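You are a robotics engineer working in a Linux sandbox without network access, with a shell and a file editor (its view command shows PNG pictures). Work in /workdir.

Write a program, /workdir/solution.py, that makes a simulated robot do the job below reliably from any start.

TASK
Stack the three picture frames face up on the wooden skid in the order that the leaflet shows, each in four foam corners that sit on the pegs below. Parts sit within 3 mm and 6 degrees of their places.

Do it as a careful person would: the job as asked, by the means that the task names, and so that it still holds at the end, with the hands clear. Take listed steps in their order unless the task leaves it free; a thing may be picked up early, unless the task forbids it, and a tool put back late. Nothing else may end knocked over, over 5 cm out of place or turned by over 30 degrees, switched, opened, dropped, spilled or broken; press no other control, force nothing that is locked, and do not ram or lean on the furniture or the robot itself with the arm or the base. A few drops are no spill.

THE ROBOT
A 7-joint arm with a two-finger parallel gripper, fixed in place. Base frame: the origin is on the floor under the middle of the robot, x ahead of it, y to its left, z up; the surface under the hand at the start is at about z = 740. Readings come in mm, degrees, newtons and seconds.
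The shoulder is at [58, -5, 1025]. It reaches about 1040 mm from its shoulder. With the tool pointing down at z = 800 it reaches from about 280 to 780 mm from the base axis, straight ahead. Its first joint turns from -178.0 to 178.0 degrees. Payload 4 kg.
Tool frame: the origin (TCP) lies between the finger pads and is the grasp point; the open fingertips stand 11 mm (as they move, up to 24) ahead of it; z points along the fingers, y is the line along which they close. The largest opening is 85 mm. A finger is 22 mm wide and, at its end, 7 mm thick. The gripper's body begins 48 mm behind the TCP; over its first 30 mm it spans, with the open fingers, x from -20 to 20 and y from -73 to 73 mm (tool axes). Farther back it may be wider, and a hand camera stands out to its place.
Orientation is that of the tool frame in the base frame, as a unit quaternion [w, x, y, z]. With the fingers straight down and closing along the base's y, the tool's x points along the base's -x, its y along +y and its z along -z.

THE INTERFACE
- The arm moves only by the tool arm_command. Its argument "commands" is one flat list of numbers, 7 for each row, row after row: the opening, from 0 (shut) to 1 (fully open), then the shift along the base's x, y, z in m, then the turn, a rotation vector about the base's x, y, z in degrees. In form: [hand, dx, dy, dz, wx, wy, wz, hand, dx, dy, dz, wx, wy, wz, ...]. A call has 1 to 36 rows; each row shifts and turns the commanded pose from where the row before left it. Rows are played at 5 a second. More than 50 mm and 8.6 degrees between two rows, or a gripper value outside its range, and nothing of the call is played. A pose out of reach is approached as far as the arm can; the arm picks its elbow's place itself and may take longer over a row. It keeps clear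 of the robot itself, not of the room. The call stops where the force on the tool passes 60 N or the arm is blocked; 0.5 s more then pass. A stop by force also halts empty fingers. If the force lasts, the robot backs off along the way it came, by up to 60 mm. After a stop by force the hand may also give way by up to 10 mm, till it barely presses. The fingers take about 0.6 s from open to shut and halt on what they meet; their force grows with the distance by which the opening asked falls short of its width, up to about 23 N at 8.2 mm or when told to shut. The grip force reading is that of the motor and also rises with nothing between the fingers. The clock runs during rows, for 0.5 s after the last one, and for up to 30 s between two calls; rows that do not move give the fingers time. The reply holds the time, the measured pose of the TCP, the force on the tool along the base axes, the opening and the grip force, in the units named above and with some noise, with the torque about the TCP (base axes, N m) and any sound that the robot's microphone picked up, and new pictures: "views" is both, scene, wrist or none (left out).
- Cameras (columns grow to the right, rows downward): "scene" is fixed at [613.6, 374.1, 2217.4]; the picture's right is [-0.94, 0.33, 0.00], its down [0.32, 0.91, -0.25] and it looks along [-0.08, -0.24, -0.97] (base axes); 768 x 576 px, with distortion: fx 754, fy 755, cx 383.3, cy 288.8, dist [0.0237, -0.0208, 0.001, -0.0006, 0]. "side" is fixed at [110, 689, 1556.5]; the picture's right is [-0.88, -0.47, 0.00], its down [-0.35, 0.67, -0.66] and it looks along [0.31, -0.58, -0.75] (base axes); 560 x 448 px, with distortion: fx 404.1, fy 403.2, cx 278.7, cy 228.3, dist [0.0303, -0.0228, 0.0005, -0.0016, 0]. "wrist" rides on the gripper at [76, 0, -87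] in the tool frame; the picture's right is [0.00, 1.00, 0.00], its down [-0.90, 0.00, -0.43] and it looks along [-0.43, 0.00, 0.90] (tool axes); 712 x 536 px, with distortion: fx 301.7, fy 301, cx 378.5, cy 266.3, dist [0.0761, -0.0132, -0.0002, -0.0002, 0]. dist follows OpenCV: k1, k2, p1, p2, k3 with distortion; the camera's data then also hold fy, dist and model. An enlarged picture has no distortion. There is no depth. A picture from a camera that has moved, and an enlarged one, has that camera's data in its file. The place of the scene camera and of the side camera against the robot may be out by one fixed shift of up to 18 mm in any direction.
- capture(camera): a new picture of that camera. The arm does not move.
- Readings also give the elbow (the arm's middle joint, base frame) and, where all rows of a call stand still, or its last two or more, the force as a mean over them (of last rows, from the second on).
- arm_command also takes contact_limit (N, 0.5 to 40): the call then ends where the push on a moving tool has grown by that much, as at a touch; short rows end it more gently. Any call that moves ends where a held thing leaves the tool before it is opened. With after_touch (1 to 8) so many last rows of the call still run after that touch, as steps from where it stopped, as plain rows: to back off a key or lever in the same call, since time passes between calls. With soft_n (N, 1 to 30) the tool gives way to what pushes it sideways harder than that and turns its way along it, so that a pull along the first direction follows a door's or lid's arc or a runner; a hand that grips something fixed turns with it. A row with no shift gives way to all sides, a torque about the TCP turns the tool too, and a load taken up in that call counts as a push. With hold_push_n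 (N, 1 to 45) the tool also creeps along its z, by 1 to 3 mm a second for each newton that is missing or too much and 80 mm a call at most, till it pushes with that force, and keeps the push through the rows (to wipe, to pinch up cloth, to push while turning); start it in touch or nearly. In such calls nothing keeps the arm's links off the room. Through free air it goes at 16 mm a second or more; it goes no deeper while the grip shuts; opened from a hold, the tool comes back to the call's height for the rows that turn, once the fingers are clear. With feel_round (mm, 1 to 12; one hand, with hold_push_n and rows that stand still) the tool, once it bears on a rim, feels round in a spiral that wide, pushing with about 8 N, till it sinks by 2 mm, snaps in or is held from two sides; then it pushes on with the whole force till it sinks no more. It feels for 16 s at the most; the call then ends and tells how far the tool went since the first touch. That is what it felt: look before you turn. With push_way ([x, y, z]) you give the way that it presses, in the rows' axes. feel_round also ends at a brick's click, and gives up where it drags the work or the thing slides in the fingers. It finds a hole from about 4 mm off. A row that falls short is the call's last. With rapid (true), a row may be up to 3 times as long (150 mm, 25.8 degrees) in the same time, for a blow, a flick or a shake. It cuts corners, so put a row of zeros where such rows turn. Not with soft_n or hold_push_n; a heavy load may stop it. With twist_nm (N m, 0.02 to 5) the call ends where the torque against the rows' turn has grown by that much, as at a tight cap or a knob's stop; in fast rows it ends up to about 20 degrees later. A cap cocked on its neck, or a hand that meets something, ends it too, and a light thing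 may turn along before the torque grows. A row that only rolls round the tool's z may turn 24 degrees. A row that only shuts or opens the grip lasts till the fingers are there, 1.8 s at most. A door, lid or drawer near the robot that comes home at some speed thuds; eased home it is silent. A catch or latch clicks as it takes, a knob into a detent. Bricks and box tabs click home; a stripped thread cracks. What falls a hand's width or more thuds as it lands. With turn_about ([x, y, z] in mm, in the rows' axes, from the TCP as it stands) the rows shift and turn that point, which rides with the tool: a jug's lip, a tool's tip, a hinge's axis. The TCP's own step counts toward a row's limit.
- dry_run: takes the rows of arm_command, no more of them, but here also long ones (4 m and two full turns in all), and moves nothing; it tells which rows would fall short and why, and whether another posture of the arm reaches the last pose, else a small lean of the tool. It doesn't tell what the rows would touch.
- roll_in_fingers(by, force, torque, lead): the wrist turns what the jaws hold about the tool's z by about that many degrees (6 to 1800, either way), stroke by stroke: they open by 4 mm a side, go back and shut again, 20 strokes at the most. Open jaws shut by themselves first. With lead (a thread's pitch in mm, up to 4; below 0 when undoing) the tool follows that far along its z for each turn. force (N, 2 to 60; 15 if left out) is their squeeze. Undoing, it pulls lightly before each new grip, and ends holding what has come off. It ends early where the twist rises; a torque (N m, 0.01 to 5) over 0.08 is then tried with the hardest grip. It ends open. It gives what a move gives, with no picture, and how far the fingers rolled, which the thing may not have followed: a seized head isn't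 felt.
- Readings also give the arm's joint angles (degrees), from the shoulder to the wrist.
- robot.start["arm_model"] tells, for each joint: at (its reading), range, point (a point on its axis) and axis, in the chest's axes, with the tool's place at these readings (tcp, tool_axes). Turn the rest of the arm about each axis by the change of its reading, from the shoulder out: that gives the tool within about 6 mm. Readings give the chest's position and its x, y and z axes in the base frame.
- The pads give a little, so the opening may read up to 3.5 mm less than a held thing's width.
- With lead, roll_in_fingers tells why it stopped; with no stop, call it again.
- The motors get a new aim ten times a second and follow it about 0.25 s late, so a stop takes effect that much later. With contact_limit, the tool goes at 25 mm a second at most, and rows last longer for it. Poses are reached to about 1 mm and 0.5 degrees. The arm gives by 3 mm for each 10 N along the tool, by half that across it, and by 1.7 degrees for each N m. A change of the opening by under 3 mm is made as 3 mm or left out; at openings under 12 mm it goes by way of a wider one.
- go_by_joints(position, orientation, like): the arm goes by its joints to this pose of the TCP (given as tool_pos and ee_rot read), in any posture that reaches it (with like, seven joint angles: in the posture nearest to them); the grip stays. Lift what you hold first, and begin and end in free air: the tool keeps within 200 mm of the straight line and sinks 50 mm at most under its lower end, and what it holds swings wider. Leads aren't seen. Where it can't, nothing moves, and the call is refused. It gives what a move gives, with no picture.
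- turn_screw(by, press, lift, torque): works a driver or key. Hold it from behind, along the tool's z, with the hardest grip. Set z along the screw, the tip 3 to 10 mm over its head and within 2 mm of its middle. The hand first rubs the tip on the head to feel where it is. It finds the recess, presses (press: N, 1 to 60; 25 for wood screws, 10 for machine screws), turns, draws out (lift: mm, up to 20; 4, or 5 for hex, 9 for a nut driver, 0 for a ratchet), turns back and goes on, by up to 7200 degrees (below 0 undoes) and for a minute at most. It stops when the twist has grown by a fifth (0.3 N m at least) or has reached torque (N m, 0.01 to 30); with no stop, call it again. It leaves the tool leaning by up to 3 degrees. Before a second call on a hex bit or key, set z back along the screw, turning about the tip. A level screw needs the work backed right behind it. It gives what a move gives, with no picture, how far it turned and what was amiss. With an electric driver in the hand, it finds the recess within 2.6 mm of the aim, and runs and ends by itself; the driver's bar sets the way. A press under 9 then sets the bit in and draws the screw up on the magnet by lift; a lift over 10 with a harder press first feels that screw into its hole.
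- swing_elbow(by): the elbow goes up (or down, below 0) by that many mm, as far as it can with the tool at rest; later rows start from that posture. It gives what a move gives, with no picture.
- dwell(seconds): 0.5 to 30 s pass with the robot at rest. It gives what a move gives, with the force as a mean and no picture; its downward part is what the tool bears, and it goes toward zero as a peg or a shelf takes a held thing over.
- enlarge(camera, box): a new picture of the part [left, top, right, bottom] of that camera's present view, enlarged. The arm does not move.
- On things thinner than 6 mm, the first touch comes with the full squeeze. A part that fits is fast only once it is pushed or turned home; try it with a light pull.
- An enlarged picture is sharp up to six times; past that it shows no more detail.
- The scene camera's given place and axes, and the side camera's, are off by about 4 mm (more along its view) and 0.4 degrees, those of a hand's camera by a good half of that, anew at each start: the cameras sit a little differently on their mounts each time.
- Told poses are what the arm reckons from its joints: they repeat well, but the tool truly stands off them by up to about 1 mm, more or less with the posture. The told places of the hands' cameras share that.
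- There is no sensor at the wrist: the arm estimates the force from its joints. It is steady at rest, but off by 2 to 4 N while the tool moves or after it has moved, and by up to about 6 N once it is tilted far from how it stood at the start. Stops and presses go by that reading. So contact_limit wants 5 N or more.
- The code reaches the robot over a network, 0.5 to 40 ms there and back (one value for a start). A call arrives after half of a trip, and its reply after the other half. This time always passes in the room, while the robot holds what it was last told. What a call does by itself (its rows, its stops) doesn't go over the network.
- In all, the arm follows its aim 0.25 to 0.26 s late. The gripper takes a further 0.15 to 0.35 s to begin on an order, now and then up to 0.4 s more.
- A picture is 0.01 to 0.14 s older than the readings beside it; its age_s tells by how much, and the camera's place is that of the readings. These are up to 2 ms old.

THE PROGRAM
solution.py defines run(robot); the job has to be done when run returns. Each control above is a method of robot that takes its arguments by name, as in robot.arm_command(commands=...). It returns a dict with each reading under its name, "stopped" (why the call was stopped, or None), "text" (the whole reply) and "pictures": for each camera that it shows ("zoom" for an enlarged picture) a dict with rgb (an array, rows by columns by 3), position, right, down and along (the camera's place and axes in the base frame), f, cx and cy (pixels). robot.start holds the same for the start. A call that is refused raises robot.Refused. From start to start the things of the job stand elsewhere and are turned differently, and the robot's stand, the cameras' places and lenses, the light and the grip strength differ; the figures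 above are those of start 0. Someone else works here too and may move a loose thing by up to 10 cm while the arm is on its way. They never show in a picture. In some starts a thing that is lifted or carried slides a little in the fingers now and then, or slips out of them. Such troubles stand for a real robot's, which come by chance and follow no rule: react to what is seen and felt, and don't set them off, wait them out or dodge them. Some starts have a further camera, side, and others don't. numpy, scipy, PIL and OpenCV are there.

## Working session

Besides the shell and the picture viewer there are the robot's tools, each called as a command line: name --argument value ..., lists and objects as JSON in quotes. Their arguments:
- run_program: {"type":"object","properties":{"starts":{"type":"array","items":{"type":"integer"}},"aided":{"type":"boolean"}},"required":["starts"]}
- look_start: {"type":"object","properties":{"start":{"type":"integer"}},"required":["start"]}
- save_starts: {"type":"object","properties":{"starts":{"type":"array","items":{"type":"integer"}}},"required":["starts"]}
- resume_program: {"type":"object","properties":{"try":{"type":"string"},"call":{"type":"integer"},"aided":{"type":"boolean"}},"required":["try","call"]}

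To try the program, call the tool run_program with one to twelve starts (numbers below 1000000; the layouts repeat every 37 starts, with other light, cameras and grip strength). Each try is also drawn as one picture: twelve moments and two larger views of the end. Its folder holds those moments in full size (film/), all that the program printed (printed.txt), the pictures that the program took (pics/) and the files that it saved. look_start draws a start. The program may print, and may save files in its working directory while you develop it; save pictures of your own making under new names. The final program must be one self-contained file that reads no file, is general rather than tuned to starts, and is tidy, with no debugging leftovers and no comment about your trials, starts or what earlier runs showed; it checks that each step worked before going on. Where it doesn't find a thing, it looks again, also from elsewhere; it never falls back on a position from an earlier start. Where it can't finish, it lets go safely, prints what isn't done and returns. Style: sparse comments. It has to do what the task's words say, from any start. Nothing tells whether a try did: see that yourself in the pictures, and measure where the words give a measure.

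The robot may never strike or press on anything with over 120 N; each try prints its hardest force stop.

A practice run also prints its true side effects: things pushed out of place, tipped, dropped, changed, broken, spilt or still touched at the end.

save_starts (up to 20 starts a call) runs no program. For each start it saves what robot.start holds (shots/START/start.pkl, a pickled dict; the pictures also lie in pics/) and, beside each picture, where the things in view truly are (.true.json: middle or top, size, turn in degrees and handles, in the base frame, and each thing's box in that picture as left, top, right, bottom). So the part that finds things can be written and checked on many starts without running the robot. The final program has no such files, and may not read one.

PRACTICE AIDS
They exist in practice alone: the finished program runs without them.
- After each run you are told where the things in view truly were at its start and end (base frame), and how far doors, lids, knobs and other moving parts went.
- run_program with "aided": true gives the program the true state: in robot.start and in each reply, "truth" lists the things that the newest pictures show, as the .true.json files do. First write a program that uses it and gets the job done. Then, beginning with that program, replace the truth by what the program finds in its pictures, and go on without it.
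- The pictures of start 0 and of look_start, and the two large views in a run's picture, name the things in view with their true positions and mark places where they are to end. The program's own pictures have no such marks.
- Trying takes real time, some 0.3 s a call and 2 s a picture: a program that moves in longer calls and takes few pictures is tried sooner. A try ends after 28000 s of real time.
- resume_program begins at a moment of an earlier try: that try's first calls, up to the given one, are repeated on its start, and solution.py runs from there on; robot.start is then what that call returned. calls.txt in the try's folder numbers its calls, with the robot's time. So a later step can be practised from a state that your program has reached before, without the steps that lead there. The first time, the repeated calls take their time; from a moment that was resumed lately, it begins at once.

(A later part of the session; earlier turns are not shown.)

```bash
cd /workdir; cat src/c_view.py src/d_find.py
```

```text
# ---------------------------------------------------------------- pictures

def told_camera(picture):
    axes = np.array([picture["right"], picture["down"], picture["along"]], float).T
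    return pose(Rotation.from_matrix(axes).as_matrix(), picture["position"])


class View:
    """A picture with its camera; blockers are (shape, pose) pairs that stand in the way."""

    def __init__(self, picture, camera, blockers=()):
        self.rgb = np.ascontiguousarray(picture["rgb"], np.uint8)
        self.height, self.width = self.rgb.shape[:2]
        self.focal = np.array([picture["f"], picture.get("fy") or picture["f"]], float)
        self.centre = np.array([picture["cx"], picture["cy"]], float)
        self.dist = np.array(picture["dist"], float) if "dist" in picture else np.zeros(5)
        self.camera = camera
        self.blockers = list(blockers)
        r, g, b = cv2.split(np.log(self.rgb.astype(np.float32) + 20))
        self.tones = cv2.merge([(r + g + b) / 3, r - g, 0.7 * (b - g)])

    @property
    def eye(self):
        return self.camera[:3, 3]

    def project(self, points):
        local = (points - self.eye) @ self.camera[:3, :3]
        depth = np.maximum(local[..., 2], 1e-3)
        x, y = (local[..., 0] / depth).clip(-9, 9), (local[..., 1] / depth).clip(-9, 9)
        if self.dist.any():
            k1, k2, p1, p2, k3 = self.dist
            r2 = np.minimum(x * x + y * y, 3.0)
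            gain = 1 + r2 * (k1 + r2 * (k2 + r2 * k3))
            x, y = (x * gain + 2 * p1 * x * y + p2 * (r2 + 2 * x * x),
                    y * gain + p1 * (r2 + 2 * y * y) + 2 * p2 * x * y)
        return np.stack([x, y], axis=-1) * self.focal + self.centre

    def contains(self, pixels, border=3):
        u, v = pixels[..., 0], pixels[..., 1]
        return (u > border) & (v > border) & (u < self.width - 1 - border) & (v < self.height - 1 - border)

    def sees(self, points, others=()):
        seen = self.contains(self.project(points))
        for shape, T in [*self.blockers, *others]:
            back = inverse(T)
            seen[seen] = ~shape.hides(apply(back, points[seen]), apply(back, self.eye))
        return seen

    def pixel_size(self, point):
        return max((point - self.eye) @ self.camera[:3, 2], 30.0) / self.focal[0]

    def sample(self, image, points):
        pixels = self.project(points).astype(np.float32)
        values = cv2.remap(image, pixels.reshape(len(pixels), -1, 2), None, cv2.INTER_LINEAR,
                           borderMode=cv2.BORDER_REPLICATE)
        return values.reshape(points.shape[:-1] + image.shape[2:])


class EdgeMatch:
    """The picture edges that lie within reach of a posed shape's visible edge samples."""

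    def __init__(self, view, shape, T, reach, others=()):
        points = apply(T, shape.points)
        tangents = shape.tangents @ T[:3, :3].T
        across = np.cross(unit(points - view.eye), tangents)
        keep = view.sees(points, [(shape, T), *others]) & (norm(across) > 0.3)
        self.view, self.local, self.weights = view, shape.points[keep], shape.weights[keep]
        self.share = self.weights.sum() / shape.weights.sum()
        self.pixel = view.pixel_size(points[keep].mean(axis=0) if keep.any() else T[:3, 3])
        self.planes, self.strength = np.zeros((0, 1, 3)), np.zeros((0, 1))
        if keep.any():
            self.scan(points[keep], tangents[keep], unit(across[keep]), reach)

    def scan(self, points, tangents, across, reach):
        step = max(0.6 * self.pixel, reach / 25)
        half = max(int(reach / step) + 4, 16)
        offsets = np.arange(-half, half + 1) * step
        smear = np.linspace(-1, 1, 5) * max(0.5, 1.5 * self.pixel)
        grid = (points[:, None, None] + offsets[:, None, None] * across[:, None, None]
                + smear[:, None] * tangents[:, None, None])
        profile = self.view.sample(self.view.tones, grid).mean(axis=2)
        slope = norm(profile[:, 4:] + 2 * profile[:, 3:-1] - 2 * profile[:, 1:-3] - profile[:, :-4]) / 3
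        before, here, after = slope[:, :-2], slope[:, 1:-1], slope[:, 2:]
        grain = 2 * np.percentile(slope, 30, axis=1, keepdims=True) + 0.004
        peaks = (here >= before) & (here > after) & (np.abs(offsets[3:-3]) <= reach + step)
        height = np.where(peaks, here - grain, 0).clip(min=0)
        fraction = (before - after) / np.minimum(2 * (before - 2 * here + after), -1e-9)
        best = np.argsort(-height, axis=1)[:, :4]
        found = np.take_along_axis(offsets[3:-3] + step * fraction.clip(-1, 1), best, axis=1)
        height = np.take_along_axis(height, best, axis=1)
        self.strength = height / (height + 0.04)
        rays = points[:, None] + found[..., None] * across[:, None] - self.view.eye
        self.planes = unit(np.cross(rays, tangents[:, None])) @ self.view.camera[:3, :3]

    def pair(self, T, spread):
        """For each sample: its place, its edge's sight plane, the miss and the trust in it."""
        points = apply(T, self.local)
        planes = self.planes @ self.view.camera[:3, :3].T
        misses = np.einsum("nkj,nj->nk", planes, points - self.view.eye)
        trust = self.strength * np.exp(-0.5 * (misses / max(spread, 0.6 * self.pixel)) ** 2)
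        pick = np.arange(len(points)), trust.argmax(axis=1)
        return points, planes[pick], misses[pick], trust[pick]

    def support(self, T):
        trust = self.pair(T, 0.5)[3]
        return float(trust @ self.weights / (self.weights.sum() + 3))


def pose_slopes(points, planes, T):
    return np.c_[planes, np.radians(np.cross(points - T[:3, 3], planes))]


class Fit:
    def __init__(self, T, support, share):
        self.T, self.support, self.share = T, support, share


def refine(view, shape, T, reaches, slack, others=(), axes=None, prior=None):
    """Pulls a pose onto the picture's edges; slack is the prior's spread along and about axes."""
    prior = T if prior is None else prior
    to_axes = np.kron(np.eye(2), np.eye(3) if axes is None else axes.T)
    stiffness = to_axes.T @ np.diag(1 / np.square(slack, dtype=float)) @ to_axes
    for reach in reaches:
        match = EdgeMatch(view, shape, T, reach, others)
        for spread in np.array([0.6, 0.5, 0.4, 0.3, 0.25, 0.2]) * reach:
            points, planes, misses, trust = match.pair(T, spread)
            J = pose_slopes(points, planes, T)
            weighted = J.T * trust * match.weights / (2 * max(spread, 0.6 * match.pixel)) ** 2
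            T = nudged(T, np.linalg.solve(weighted @ J + stiffness,
                                          stiffness @ difference(T, prior) - weighted @ misses))
    return Fit(T, match.support(T), match.share)


# ---------------------------------------------------------------- finding things

def level_grid(centre, cells, cell):
    steps = np.arange(-cells, cells + 1) * cell
    x, y = np.meshgrid(steps + centre[0], steps + centre[1], indexing="ij")
    return np.stack([x, y, 0 * x], axis=-1)


class EdgePlan:
    """A picture's edges, laid onto level planes round a centre, by height and direction."""

    BINS = 12

    def __init__(self, view, centre, cells, cell):
        self.view, self.cell = view, cell
        self.grid = level_grid(centre, cells, cell)
        self.tones = cv2.GaussianBlur(view.tones, (0, 0), max(0.5, 0.35 * cell / view.pixel_size(centre)))
        self.fields, self.responses = {}, {}

    def field(self, height):
        if height not in self.fields:
            plan = self.view.sample(self.tones, self.grid + UP * height)
            slope = cv2.Sobel(plan, -1, 0, 1, scale=0.25) + 1j * cv2.Sobel(plan, -1, 1, 0, scale=0.25)
            doubled = (slope * slope).sum(axis=2)
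            self.fields[height] = doubled / (np.abs(doubled) + 0.05 ** 2)
        return self.fields[height]

    def response(self, height, direction):
        if (height, direction) not in self.responses:
            aligned = -(self.field(height) * np.exp(-2j * np.pi * direction / self.BINS)).real
            self.responses[height, direction] = (aligned * np.abs(aligned)).astype(np.float32)
        return self.responses[height, direction]


def search(view, shape, guesses, span, cell, count):
    """The best poses among the guesses, each shifted over the table by up to span."""
    centre = apply(guesses[0], shape.middle)
    inner, margin = int(span / cell), int(1.2 * shape.radius / cell) + 2
    plan = EdgePlan(view, centre, inner + margin, cell)
    size = 2 * inner + 1
    found = []
    for T in guesses:
        keep = ~shape.hides(shape.points, apply(inverse(T), view.eye))
        points, tangents = apply(T, shape.points[keep]), shape.tangents[keep] @ T[:3, :3].T
        rays = (points - view.eye) / (points - view.eye)[:, 2:]
        heights = np.round(points[:, 2] / cell / 1.5) * cell * 1.5
        points += rays * (heights - points[:, 2])[:, None]
        tangents -= rays * tangents[:, 2:]
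        directions = np.round(np.arctan2(tangents[:, 1], tangents[:, 0]) / np.pi * plan.BINS) % plan.BINS
        places = (np.round((points - centre)[:, :2] / cell).astype(int) + margin).clip(0, 2 * margin)
        score = np.zeros((size, size), np.float32)
        for (i, j), height, direction, weight in zip(places, heights, directions, shape.weights[keep]):
            score += plan.response(height, direction)[i:i + size, j:j + size] * float(weight)
        score /= shape.weights[keep].sum()
        peaks = np.argwhere(score >= cv2.dilate(score, np.ones((9, 9))))
        for i, j in peaks[np.argsort(-score[tuple(peaks.T)])[:count]]:
            found.append((score[i, j], shifted(T, [(i - inner) * cell, (j - inner) * cell, 0])))
    best = []
    for score, T in sorted(found, key=lambda item: -item[0]):
        steps = [difference(T, other) for _, other in best]
        if all(norm(step[:3]) > 4 * cell or norm(step[3:]) > 20 for step in steps):
            best.append((score, T))
        if len(best) == count:
            break
    return best


def turned(T, angles, about=(0, 0, 0)):
    """T turned about the vertical through one of its points, once for each angle."""
    pivot = apply(T, about)
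    return [pose(rot("z", angle), pivot) @ shifted(T, -pivot) for angle in angles]


def chroma(rgb):
    logs = np.log(np.asarray(rgb, np.float32) + 8)
    return logs[..., 0] - logs[..., 1], logs[..., 2] - logs[..., 1]


def pale_spots(view, centre, span, height):
    """Places of pale patches as wide as a corner, the clearest first."""
    cell = 4.0
    grid = level_grid(centre, int(span / cell), cell) + UP * height
    pale = view.sample(np.log(view.rgb.min(axis=2).astype(np.float32) + 20), grid)
    contrast = cv2.GaussianBlur(pale, (0, 0), 13 / cell) - cv2.GaussianBlur(pale, (0, 0), 26 / cell)
    peaks = (contrast >= cv2.dilate(contrast, np.ones((9, 9)))) & (contrast > 0.06)
    spots = grid[peaks][np.argsort(-contrast[peaks])]
    return spots[view.sees(spots)]


def best_fit(view, shape, guesses, span, cell, others=(), slack=(10, 10, 4, 6, 6, 10)):
    """The best-supported pose near the guesses."""
    fits = [refine(view, shape, T, (2.5 * cell, 1.5 * cell, 1.5), slack, others)
            for _, T in search(view, shape, guesses, span, cell, 3)]
    return max(fits, key=lambda fit: fit.support)


def resting(shape, down, place):
    """The shape's pose with its middle over a place and its side that faces down on that level."""
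    R = Rotation.align_vectors([-UP], [unit(np.array(down, float))])[0].as_matrix()
    return pose(R, [*(place - R @ shape.middle)[:2], place[2] - (shape.vertices @ R[2]).min()])


def colour_name(red, blue):
    return "red" if red > 0.35 else "gold" if blue < -0.18 else "black"


def frame_colour(view, T, others=()):
    rings = [ring(80 - inset, 60 - inset, z) for inset, z in ((4, 16.2), (11, 13.5), (15, 12.5), (19, 11.5))]
    points = apply(T, np.vstack([np.linspace(a, b, 20) for chain in rings for a, b in zip(chain, chain[1:])]))
    points = points[view.sees(points, others)]
    if len(points) < 60:
        return None
    red, blue = chroma(view.sample(view.rgb, points))
    return colour_name(np.median(red), np.percentile(blue, 25))


def step_patch(T, right, up):
    """Points on the leaflet that cover the frame which a step adds."""
    return apply(T, on_sheet(*np.mgrid[right - 36:right + 36:0.7, up - 12:up + 12:0.7])).reshape(-1, 3)


def ink_colour(view, points):
    if view.sees(points).mean() < 0.95:
        return None
    pixels = view.sample(view.rgb, points).astype(float)
    pixels = pixels[np.argsort(pixels.min(axis=1))]
    ink, paper = pixels[:len(pixels) // 10].mean(axis=0), pixels[-len(pixels) // 4:].mean(axis=0)
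    return colour_name(*chroma(220 * ink / paper)) if ink.min() < 0.75 * paper.min() else None


def fit_mount(views, tools, mount, skid):
    """The camera's pose on the hand, and the skid's, from views of the skid from several sides."""
    told, level = mount, pose(rot("z", heading(skid[:, 0])), [*skid[:2, 3], TABLE + SKID_HEIGHT])
    stiffness = np.diag(1 / np.square([30, 30, 0.3, 0.05, 0.05, 10, 3, 3, 3, 0.3, 0.3, 0.3]))
    cameras = [inverse(tool @ mount) @ view.camera for tool, view in zip(tools, views)]
    for reach in (10, 6, 3, 1.5):
        matches = [EdgeMatch(view, SKID, skid, reach) for view in views]
        for spread in np.array([0.6, 0.5, 0.4, 0.3, 0.25, 0.2]) * reach:
            normal, pull = stiffness.copy(), stiffness @ np.r_[difference(skid, level), difference(mount, told)]
            for match, tool in zip(matches, tools):
                points, planes, misses, trust = match.pair(skid, spread)
                J = np.c_[pose_slopes(points, planes, skid),
                          -pose_slopes(points, planes, tool @ mount) @ np.kron(np.eye(2), tool[:3, :3])]
                weighted = J.T * trust * match.weights / (2 * max(spread, 0.8)) ** 2
                normal, pull = normal + weighted @ J, pull - weighted @ misses
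            step = np.linalg.solve(normal, pull)
            skid, mount = nudged(skid, step[:6]), nudged(mount, step[6:])
            for view, tool, camera in zip(views, tools, cameras):
                view.camera = tool @ mount @ camera
    return mount, skid, min(match.support(skid) for match in matches)
```

```bash
cd /workdir; cat src/e_reach.py src/f_arm.py
```

```text
# ---------------------------------------------------------------- reach and clearance

SHOULDER = np.array([60.0, 0.0, 1025.0])
UPPER_ARM, FOREARM, HAND_LENGTH = 420.8, 314.5, 309.5
JOINT_LOW = np.array([-150, -120, -1, 14, -125, 10, -160])
JOINT_HIGH = np.array([150, 120, 1, 143, 125, 110, 160])
WIDE_OPEN = 85.0


def joints_for(T):
    """Joint angles with the elbow straight up, or None where the pose is out of easy reach."""
    wrist = T[:3, 3] - HAND_LENGTH * T[:3, 2] - SHOULDER
    cosine = (wrist @ wrist - UPPER_ARM ** 2 - FOREARM ** 2) / (2 * UPPER_ARM * FOREARM)
    if abs(cosine) > 1:
        return None
    elbow = np.degrees(np.arccos(cosine))
    bend = heading([UPPER_ARM + FOREARM * cosine, FOREARM * np.sqrt(1 - cosine ** 2)])
    base, shoulder = heading(wrist), heading([wrist[2], norm(wrist[:2])]) - bend
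    M = (rot("z", base) @ rot("y", shoulder + elbow)).T @ T[:3, :3] @ rot("z", 180)
    joints = np.array([base, shoulder, 0, elbow, -heading(M[:, 2]), tilt_of(M), -heading([-M[2, 0], M[2, 1]])])
    return joints if np.all((joints > JOINT_LOW) & (joints < JOINT_HIGH)) else None


def strain(T):
    """A cost that grows as a pose nears the joints' limits."""
    joints = joints_for(T)
    if joints is None:
        return np.inf
    room = np.minimum(joints - JOINT_LOW, JOINT_HIGH - joints)[3:]
    return float(np.square((1 - room / [12, 40, 15, 50]).clip(min=0)).sum())


def forearm_points(T):
    base, shoulder = joints_for(T)[:2]
    elbow = SHOULDER + rot("z", base) @ rot("y", shoulder) @ UP * UPPER_ARM
    return np.linspace(elbow, T[:3, 3] - HAND_LENGTH * T[:3, 2], 10)


def clearance(points, obstacles, horizon=70.0):
    """The least distance of the points from the obstacles, up to the horizon."""
    least = horizon
    for shape, T in obstacles:
        near = points[norm(points - apply(T, shape.middle)) < shape.radius + horizon]
        near = near[near[:, 2] < apply(T, shape.vertices)[:, 2].max() + horizon]
        if len(near):
            least = min(least, shape.distance(apply(inverse(T), near)).min() - shape.berth)
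    return least


def to_polar(T):
    """Azimuth, radius, height, roll and lean of a tool pose, about the arm's first axis."""
    offset = T[:3, 3] - SHOULDER
    R = rot("z", -heading(offset)) @ T[:3, :3]
    lean = unit(np.cross(-UP, R[:, 2])) * lean_of(T)
    return np.r_[heading(offset), norm(offset[:2]), T[2, 3], heading(from_rotvec(-lean) @ R[:, 0]), lean[:2]]


def from_polar(polar):
    azimuth, radius, height, roll, *lean = polar
    R = from_rotvec([*lean, 0]) @ rot("z", roll) @ rot("x", 180)
    return pose(rot("z", azimuth), SHOULDER * [1, 1, 0]) @ pose(R, [radius, 0, height])


def polar_path(stops):
    path = []
    for a, b in zip(stops, stops[1:]):
        sweep = np.radians(b[0] - a[0]) * max(a[1], b[1])
        turn = abs(b[0] - a[0] + b[3] - a[3]) + norm(b[4:] - a[4:])
        count = int(np.ceil(max(norm([sweep, *(b - a)[1:3]]) / 30, turn / 7, abs(b[3] - a[3]) / 8)))
        path += [from_polar(polar) for polar in np.linspace(a, b, count + 1)[1:]]
    return path


def routes(start, goal):
    """Paths that rise, swing round the arm's base and come down; the low ones first."""
    a, b = to_polar(start), to_polar(goal)
    for level in np.arange(min(a[2], b[2]), 1200, 30.0):
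        high_a, high_b = a.copy(), b.copy()
        high_a[2], high_b[2] = max(a[2], level), max(b[2], level)
        yield polar_path([a, high_a, high_b, b])
        for radius in (480, 380):
            near_a, near_b = high_a.copy(), high_b.copy()
            near_a[1], near_b[1] = min(a[1], radius + 4 * norm(a[4:])), min(b[1], radius + 4 * norm(b[4:]))
            yield polar_path([a, high_a, near_a, near_b, high_b, b])
        middle = (high_a + high_b) / 2
        middle[1], middle[4:] = 500, 0
        yield polar_path([a, high_a, middle, high_b, b])


def backed(T, by):
    return T @ pose(p=(0, 0, -by))


Grasp = collections.namedtuple("Grasp", "tool width opening cost")


def grasps_at(point, closing, width, gaps, cost):
    """Tool poses in a part's frame that close on a point, from every side."""
    closing = np.array(closing, float)
    for side, angle, gap in itertools.product((1, -1), range(-180, 180, 5), gaps):
        y, z = side * closing, from_rotvec(closing * angle) @ -UP
        tool = backed(pose(np.c_[np.cross(y, z), y, z], point), finger_reach(width) - 11)
        yield Grasp(tool, width, width + gap, cost + (gaps[0] - gap) / 6)


def corner_grasps():
    grasps = []
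    for order in ([0, 1, 2], [1, 0, 2]):
        for point, closing, width, cost in (((-14, 0, 18), (0, 1, 0), CORNER_WIDTH, 0),
                                            ((-6, 0, 18), (0, 1, 0), CORNER_WIDTH, 1),
                                            ((-16.6, 9, 28), (1, 0, 0), 15.0, 6)):
            grasps += grasps_at(np.array(point)[order], np.array(closing)[order], width, (16, 8), cost)
    return grasps


def frame_grasps():
    grasps = []
    for side, height in itertools.product((1, -1), (14.5, 18.5)):
        for along in (0, -22, 22, -42, 42):
            grasps += grasps_at((along, side * 49, height), (0, 1, 0), BAR_WIDTH, (20, 10),
                                abs(along) / 10 + (height - 14.5) / 2)
        grasps += grasps_at((side * 69, 0, height), (1, 0, 0), BAR_WIDTH, (20, 10), 3 + (height - 14.5) / 2)
    return grasps


GRASPS = {CORNER: corner_grasps(), FRAME: frame_grasps()}


# ---------------------------------------------------------------- the robot

class Trouble(Exception):
    """A step did not work."""


class Dropped(Trouble):
    """The held part has left the fingers."""


class Arm:
    """The robot's controls, in poses and views."""

    def __init__(self, robot):
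        self.robot = robot
        self.note(robot.start)
        self.asked = WIDE_OPEN
        self.lens = robot.start["pictures"].get("wrist") or robot.capture(camera="wrist")["pictures"]["wrist"]
        self.told_mount = inverse(self.tool) @ told_camera(self.lens)
        self.mount = self.told_mount

    def note(self, reply):
        self.tool = pose(Rotation.from_quat(np.roll(reply["ee_rot"], -1)).as_matrix(), reply["tool_pos"])
        self.opening, self.joints = reply["opening"], np.array(reply["joint angles"])
        return reply["stopped"]

    def play(self, steps, **options):
        rows = [[self.asked / WIDE_OPEN, *step[:3] / 1000, *step[3:]] for step in steps]
        for first in range(0, len(rows), 36):
            commands = [float(value) for row in rows[first:first + 36] for value in row]
            stopped = self.note(self.robot.arm_command(commands=commands, **options))
            if stopped:
                return stopped
        return None

    def follow(self, path, pace=35.0, **options):
        """Moves through the poses; returns why it was stopped, if it was."""
        steps = []
        for a, b in zip([self.tool, *path], path):
            step = difference(a, b)
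            count = int(max(norm(step[:3]) / pace, norm(step[3:]) / 8)) + 1
            steps += [step / count] * count
        return self.play(steps + [np.zeros(6)], **options)

    def settle(self, goal, within=0.45):
        """Works off what a move has left over."""
        for _ in range(3):
            step = difference(self.tool, goal)
            if norm(step[:2]) < within and abs(step[2]) < 1.5 and norm(step[3:]) < 0.6:
                return
            self.follow([goal])

    def set_opening(self, opening):
        if opening != self.asked:
            self.asked = opening
            self.play([np.zeros(6)] * 4)

    def go_by_joints(self, goal):
        joints = joints_for(goal)
        if joints is None:
            return False
        orientation = np.roll(Rotation.from_matrix(goal[:3, :3]).as_quat(), 1)
        try:
            return not self.note(self.robot.go_by_joints(position=goal[:3, 3].tolist(),
                                                         orientation=orientation.tolist(), like=joints.tolist()))
        except self.robot.Refused:
            return False

    def is_at(self, goal):
        step = difference(self.tool, goal)
        return norm(step[:3]) < 5 and norm(step[3:]) < 3

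    def view_of(self, picture):
        camera = self.tool @ self.mount @ inverse(self.tool @ self.told_mount) @ told_camera(picture)
        return View(picture, camera, [(hand_shape(round(self.opening)), self.tool)])

    def look(self):
        return self.view_of(self.robot.capture(camera="wrist")["pictures"]["wrist"])

    def zoom(self, points):
        """An enlarged view round the points."""
        wide = View(self.lens, self.tool @ self.mount)
        pixels, size = wide.project(points), np.array([wide.width, wide.height])
        low, high = pixels.min(axis=0).clip(0, size), pixels.max(axis=0).clip(0, size)
        half = size / 2 * np.clip(((high - low + 24) / size).max(), 0.2, 1)
        middle = ((low + high) / 2).clip(half, size - half)
        bounds = [int(value) for value in (*(middle - half), *(middle + half))]
        return self.view_of(self.robot.enlarge(camera="wrist", box=bounds)["pictures"]["zoom"])

    def viewpoint(self, target, eye, side):
        """The tool pose that shows the target clear of the fingers, with the camera on the given side."""
        sight = unit(target - eye)
        across = unit(np.cross(sight, rot("z", side)[:, 0]))
        R = np.c_[np.cross(across, sight), across, sight] @ rot("y", 10)
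        return pose(R, eye - R @ self.mount[:3, 3])
```

```bash
cd /workdir; cat src/g_bench.py
```

```text
# ---------------------------------------------------------------- the table and what is on it

class Thing:
    def __init__(self, shape, T, name):
        self.shape, self.T, self.name = shape, T, name
        self.failures = 0

    @property
    def centre(self):
        return apply(self.T, self.shape.middle)

    @property
    def bounds(self):
        return apply(self.T, self.shape.vertices)

    @property
    def posed(self):
        return self.shape, self.T


def bearing(point):
    return heading(point - SHOULDER)


def at_bearing(azimuth, radius, height):
    return SHOULDER * [1, 1, 0] + rot("z", azimuth) @ [radius, 0, height]


def within_reach(point):
    return 170 < norm((point - SHOULDER)[:2]) < 1000


def padded(points, by):
    return (points[:, None] + box((-by, by), (-by, by), [0])).reshape(-1, 3)


class Bench:
    """Keeps track of the things on the table and moves the hand among them."""

    def __init__(self, arm):
        self.arm = arm
        self.loose, self.placed, self.ground = [], [], []
        self.stack = self.leaflet = None
        self.held, self.in_hand, self.grasp = None, None, None

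    def obstacles(self, without=None):
        things = [thing for thing in (*self.loose, self.stack, self.leaflet) if thing and thing is not without]
        return [thing.posed for thing in things] + [(COLUMN, pose(p=SHOULDER))]

    def screens(self, without=None):
        """What may hide a thing from the camera."""
        return self.obstacles(without) + ([(self.held.shape, self.arm.tool @ self.in_hand)] if self.held else [])

    def named(self, name):
        return [thing for thing in self.loose if thing.name == name]

    def missing(self):
        known = [thing.name for thing in (*self.loose, *self.placed, self.stack, self.held) if thing]
        return collections.Counter(["skid", *COLOURS, *["corner"] * 12]) - collections.Counter(known)

    def add_to_stack(self, part):
        self.placed.append(part)
        shape = Shape()
        shape.add_shape(self.stack.shape, pose())
        shape.add_shape(*part.posed)
        self.stack.shape = shape

    # ---- moving

    def room(self, tool, points, obstacles):
        if joints_for(tool) is None:
            return -np.inf
        return min(clearance(apply(tool, points), obstacles), clearance(forearm_points(tool), obstacles) - 50)

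    def load_points(self):
        points = hand_shape(round(self.arm.opening)).points
        return np.vstack([points, apply(self.in_hand, self.held.shape.points[::3])]) if self.held else points

    def route(self, goal):
        points, obstacles = self.load_points(), self.obstacles()
        ends = (self.arm.tool, goal)
        margin = min(15, *(clearance(apply(tool, points), obstacles) - 1.5 for tool in ends))
        lowest = min(TABLE + 55, *(apply(tool, points)[:, 2].min() - 3 for tool in ends))
        for path in routes(*ends):
            if all(joints_for(tool) is not None for tool in path[1:]) and all(
                    self.room(tool, points, obstacles) >= margin and apply(tool, points)[:, 2].min() >= lowest
                    for tool in path[1:]):
                return path
        raise Trouble("there is no clear way")

    def move(self, path, **options):
        stopped = self.arm.follow(path, **options)
        self.check_hold()
        return stopped

    def check_hold(self):
        if self.held and self.arm.opening < self.grasp.width - 8:
            raise Dropped(f"the {self.held.name} slipped out")

    def travel(self, goal):
        for _ in range(3):
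            self.move(self.route(goal))
            arrived = self.arm.is_at(goal)
            if not arrived or abs(self.arm.joints[2]) > 20:
                self.raise_elbow()
            if self.arm.is_at(goal):
                return
        raise Trouble("the arm did not arrive")

    def raise_elbow(self):
        if self.room(self.arm.tool, self.load_points(), self.obstacles()) > 12:
            self.arm.go_by_joints(self.arm.tool)
            self.check_hold()

    def look_from(self, target, eyes, rolls=(90, -90, 45, -45, 0, 130, -130)):
        """Goes to the first viewpoint that can be reached."""
        for eye, roll in itertools.product(eyes, rolls):
            tool = self.arm.viewpoint(target, eye, bearing(eye) + roll)
            if self.room(tool, self.load_points(), self.obstacles()) > 15:
                try:
                    self.travel(tool)
                    return True
                except Dropped:
                    raise
                except Trouble:
                    continue
        return False

    # ---- looking

    def shows(self, view, thing):
        return view.sees(padded(thing.centre[None], 0.5 * thing.shape.radius), self.screens(thing)).all()

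    def scan(self, thorough=False):
        """Brings the list of things up to date from one picture."""
        view = self.arm.look()
        for thing in list(self.loose):
            if self.shows(view, thing) and search(view, thing.shape, [thing.T], 10, 2.0, 1)[0][0] < 0.25:
                self.loose.remove(thing)
        span = min(view.eye[2] - TABLE, 420)
        if not self.stack:
            self.find_skid(view, span)
        self.find_frames(view, span)
        self.find_corners(view, 1.3 * span, thorough)

    def wide_search(self, view, shape, height, span, least):
        guesses = turned(pose(p=[*view.eye[:2], height]), range(0, 180, 3))
        for score, T in search(view, shape, guesses, span, 3.0, 4):
            if score > least and within_reach(T[:3, 3]):
                yield refine(view, shape, T, (8, 4, 2), (10, 10, 3, 2, 2, 5)).T

    def find_skid(self, view, span):
        for T in self.wide_search(view, SKID, TABLE + SKID_HEIGHT, span, 0.5):
            close = self.arm.zoom(padded(apply(T, SKID.vertices), 10))
            fit = refine(close, SKID, T, (8, 4, 2, 1.5), (10, 10, 4, 1, 1, 5))
            if fit.support > 0.55 and fit.share > 0.6:
                self.stack = Thing(SKID, fit.T, "skid")
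                self.ground += list(self.stack.bounds[:8, :2])
                return

    def find_frames(self, view, span):
        for T in self.wide_search(view, FRAME, TABLE + BOARD, span, 0.62):
            on_stack = self.stack and norm((T - self.stack.T)[:2, 3]) < 60
            known = any(norm((T - thing.T)[:2, 3]) < 15 for thing in self.loose if thing.shape is FRAME)
            colour = None if on_stack or known else frame_colour(view, T)
            if colour and colour not in [part.name for part in self.placed]:
                self.loose = [thing for thing in self.loose if thing.name != colour]
                self.add(Thing(FRAME, T, colour))

    def find_corners(self, view, span, thorough):
        for spot in pale_spots(view, view.eye, span, TABLE + 23):
            if not within_reach(spot) or self.is_taken(spot, 32) or not view.sees(spot[None], self.screens())[0]:
                continue
            guesses = turned(pose(p=[*spot[:2], TABLE + BOARD / 2]), range(0, 360, 10))
            score, T = search(view, CORNER, guesses, 26, 2.0, 1)[0]
            if score > 0.45 and not self.is_taken(T[:3, 3], 40):
                self.add(Thing(CORNER, refine(view, CORNER, T, (5, 3, 2), (10, 10, 3, 4, 4, 10)).T, "corner"))
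            elif thorough and score > 0.2:
                self.inspect(spot)

    def inspect(self, spot):
        """Looks closely for a corner that lies on any of its sides."""
        view = self.arm.zoom(padded(spot[None], 60))
        place = np.array([*spot[:2], TABLE + BOARD / 2])
        guesses = [T for down, _ in RESTS[CORNER]
                   for T in turned(resting(CORNER, down, place), range(0, 360, 10), CORNER.middle)]
        fit = best_fit(view, CORNER, guesses, 26, 2.0, self.screens())
        if fit.support > 0.6 and fit.share > 0.35 and not self.is_taken(apply(fit.T, CORNER.middle), 30):
            self.add(Thing(CORNER, fit.T, "corner"))

    def is_taken(self, point, within):
        return any(norm((thing.centre - point)[:2]) < within for thing in self.named("corner"))

    def add(self, thing):
        self.loose.append(thing)
        self.ground.append(thing.centre[:2])

    def survey(self):
        """Sweeps over the table, again and from other places, till nothing is missing."""
        for sweep, (radius, height, rolls) in enumerate(((480, 1150, (90, 60)), (600, 1150, (-90, -60)),
                                                         (380, 1150, (60, 90)), (680, 1130, (0, 30)))):
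            bearings = list(np.arange(-120, 121, 24) + 8 * sweep)
            while self.missing():
                here = bearing(self.arm.tool[:3, 3])
                known = [bearing(point) for point in np.c_[self.ground, np.zeros(len(self.ground))]] or [here]
                beyond = 30 + 10 * sweep
                ahead = [a for a in bearings if min(known) - beyond < a < max(known) + beyond]
                if not ahead:
                    break
                azimuth = min(ahead, key=lambda a: abs(a - here))
                bearings.remove(azimuth)
                eye = at_bearing(azimuth, radius, height)
                if self.look_from(at_bearing(azimuth, radius + 40 * sweep, TABLE), [eye], rolls):
                    self.scan(thorough=sweep > 0)

    def calibrate(self):
        """Finds how the camera really sits on the hand."""
        views, tools = [], []
        centre = self.stack.T[:3, 3]
        for roll in (90, 0, -90):
            eyes = [centre + at_bearing(bearing(centre), -back, 330) - SHOULDER * [1, 1, 0] for back in (0, 60, 120)]
            if self.look_from(centre, eyes, (roll,)):
                views.append(self.arm.zoom(padded(self.stack.bounds, 15)))
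                tools.append(self.arm.tool)
        if len(views) > 1:
            mount, skid, support = fit_mount(views, tools, self.arm.mount, self.stack.T)
            if support > 0.55:
                self.arm.mount, self.stack.T = mount, skid
                return True
        return False

    def read_leaflet(self):
        """The frames' colours from the bottom up."""
        behind = bearing(self.stack.T[:3, 3])
        for turn, height in itertools.product((0, 20, -20, 45, -45), (1210, 1270)):
            azimuth = behind + turn
            target = self.leaflet.centre if self.leaflet else at_bearing(azimuth, 760, TABLE + 130)
            if not self.look_from(target, [at_bearing(azimuth, radius, height) for radius in (370, 420)]):
                continue
            view = self.arm.look()
            facing = pose(rot("z", azimuth), at_bearing(azimuth, 700, TABLE))
            guesses = turned(facing, sorted(np.arange(-50, 51, 2.5), key=abs))
            T = search(view, LEAFLET, guesses, 240, 6.0, 1)[0][1]
            fit = refine(view, LEAFLET, T, (16, 8, 4, 2), (20, 20, 3, 0.5, 1, 5), axes=T[:3, :3])
            if fit.support < 0.6 or fit.share < 0.6:
                continue
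            self.leaflet = Thing(LEAFLET, fit.T, "leaflet")
            patches = [step_patch(fit.T, *step) for step in LEAFLET_STEPS]
            close = self.arm.zoom(np.vstack(patches))
            order = [ink_colour(close, patch) for patch in patches]
            if set(order) == set(COLOURS):
                return order
        raise Trouble("the leaflet could not be read")

    def locate(self, thing):
        """Measures a loose thing from close by."""
        view = self.arm.zoom(padded(thing.bounds, 15))
        turns = range(0, 360, 10) if thing.shape is CORNER else range(-15, 16, 3)
        fit = best_fit(view, thing.shape, turned(thing.T, turns, thing.shape.middle), 16, 2.0, self.screens(thing))
        if fit.support < 0.5:
            self.loose.remove(thing)
            raise Trouble(f"the {thing.name} is not where it was")
        thing.T = fit.T

    def measure_held(self, view):
        """Updates the held part's pose in the hand; returns how far it had slid."""
        shape, tool = self.held.shape, self.arm.tool
        before = tool @ self.in_hand
        slack = (6, 2, 6, 2, 8, 2)
        fit = refine(view, shape, before, (4, 2, 1), slack, axes=tool[:3, :3])
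        if fit.support < 0.55:
            grip = pose(p=(0, 0, finger_reach(self.grasp.width) - 11))
            slides = [tool @ grip @ pose(rot("y", angle), (x, 0, z)) @ inverse(grip) @ self.in_hand
                      for angle in (0, -12, 12, -25, 25) for x in (0, -7, 7) for z in (0, 7)]
            fit = max((refine(view, shape, T, (5, 3, 1), slack, axes=tool[:3, :3]) for T in slides),
                      key=lambda fit: fit.support)
        if fit.support < 0.4:
            raise Trouble(f"the {self.held.name} cannot be made out in the hand")
        self.in_hand = inverse(tool) @ fit.T
        return norm(apply(fit.T, shape.vertices) - apply(before, shape.vertices)).max()

    def measure_stack(self, view):
        fit = refine(view, self.stack.shape, self.stack.T, (5, 2.5, 1.5), (6, 6, 1, 0.2, 0.2, 3),
                     self.screens(self.stack))
        if fit.support < 0.35:
            raise Trouble("the skid is not where it was")
        self.stack.T = fit.T
```

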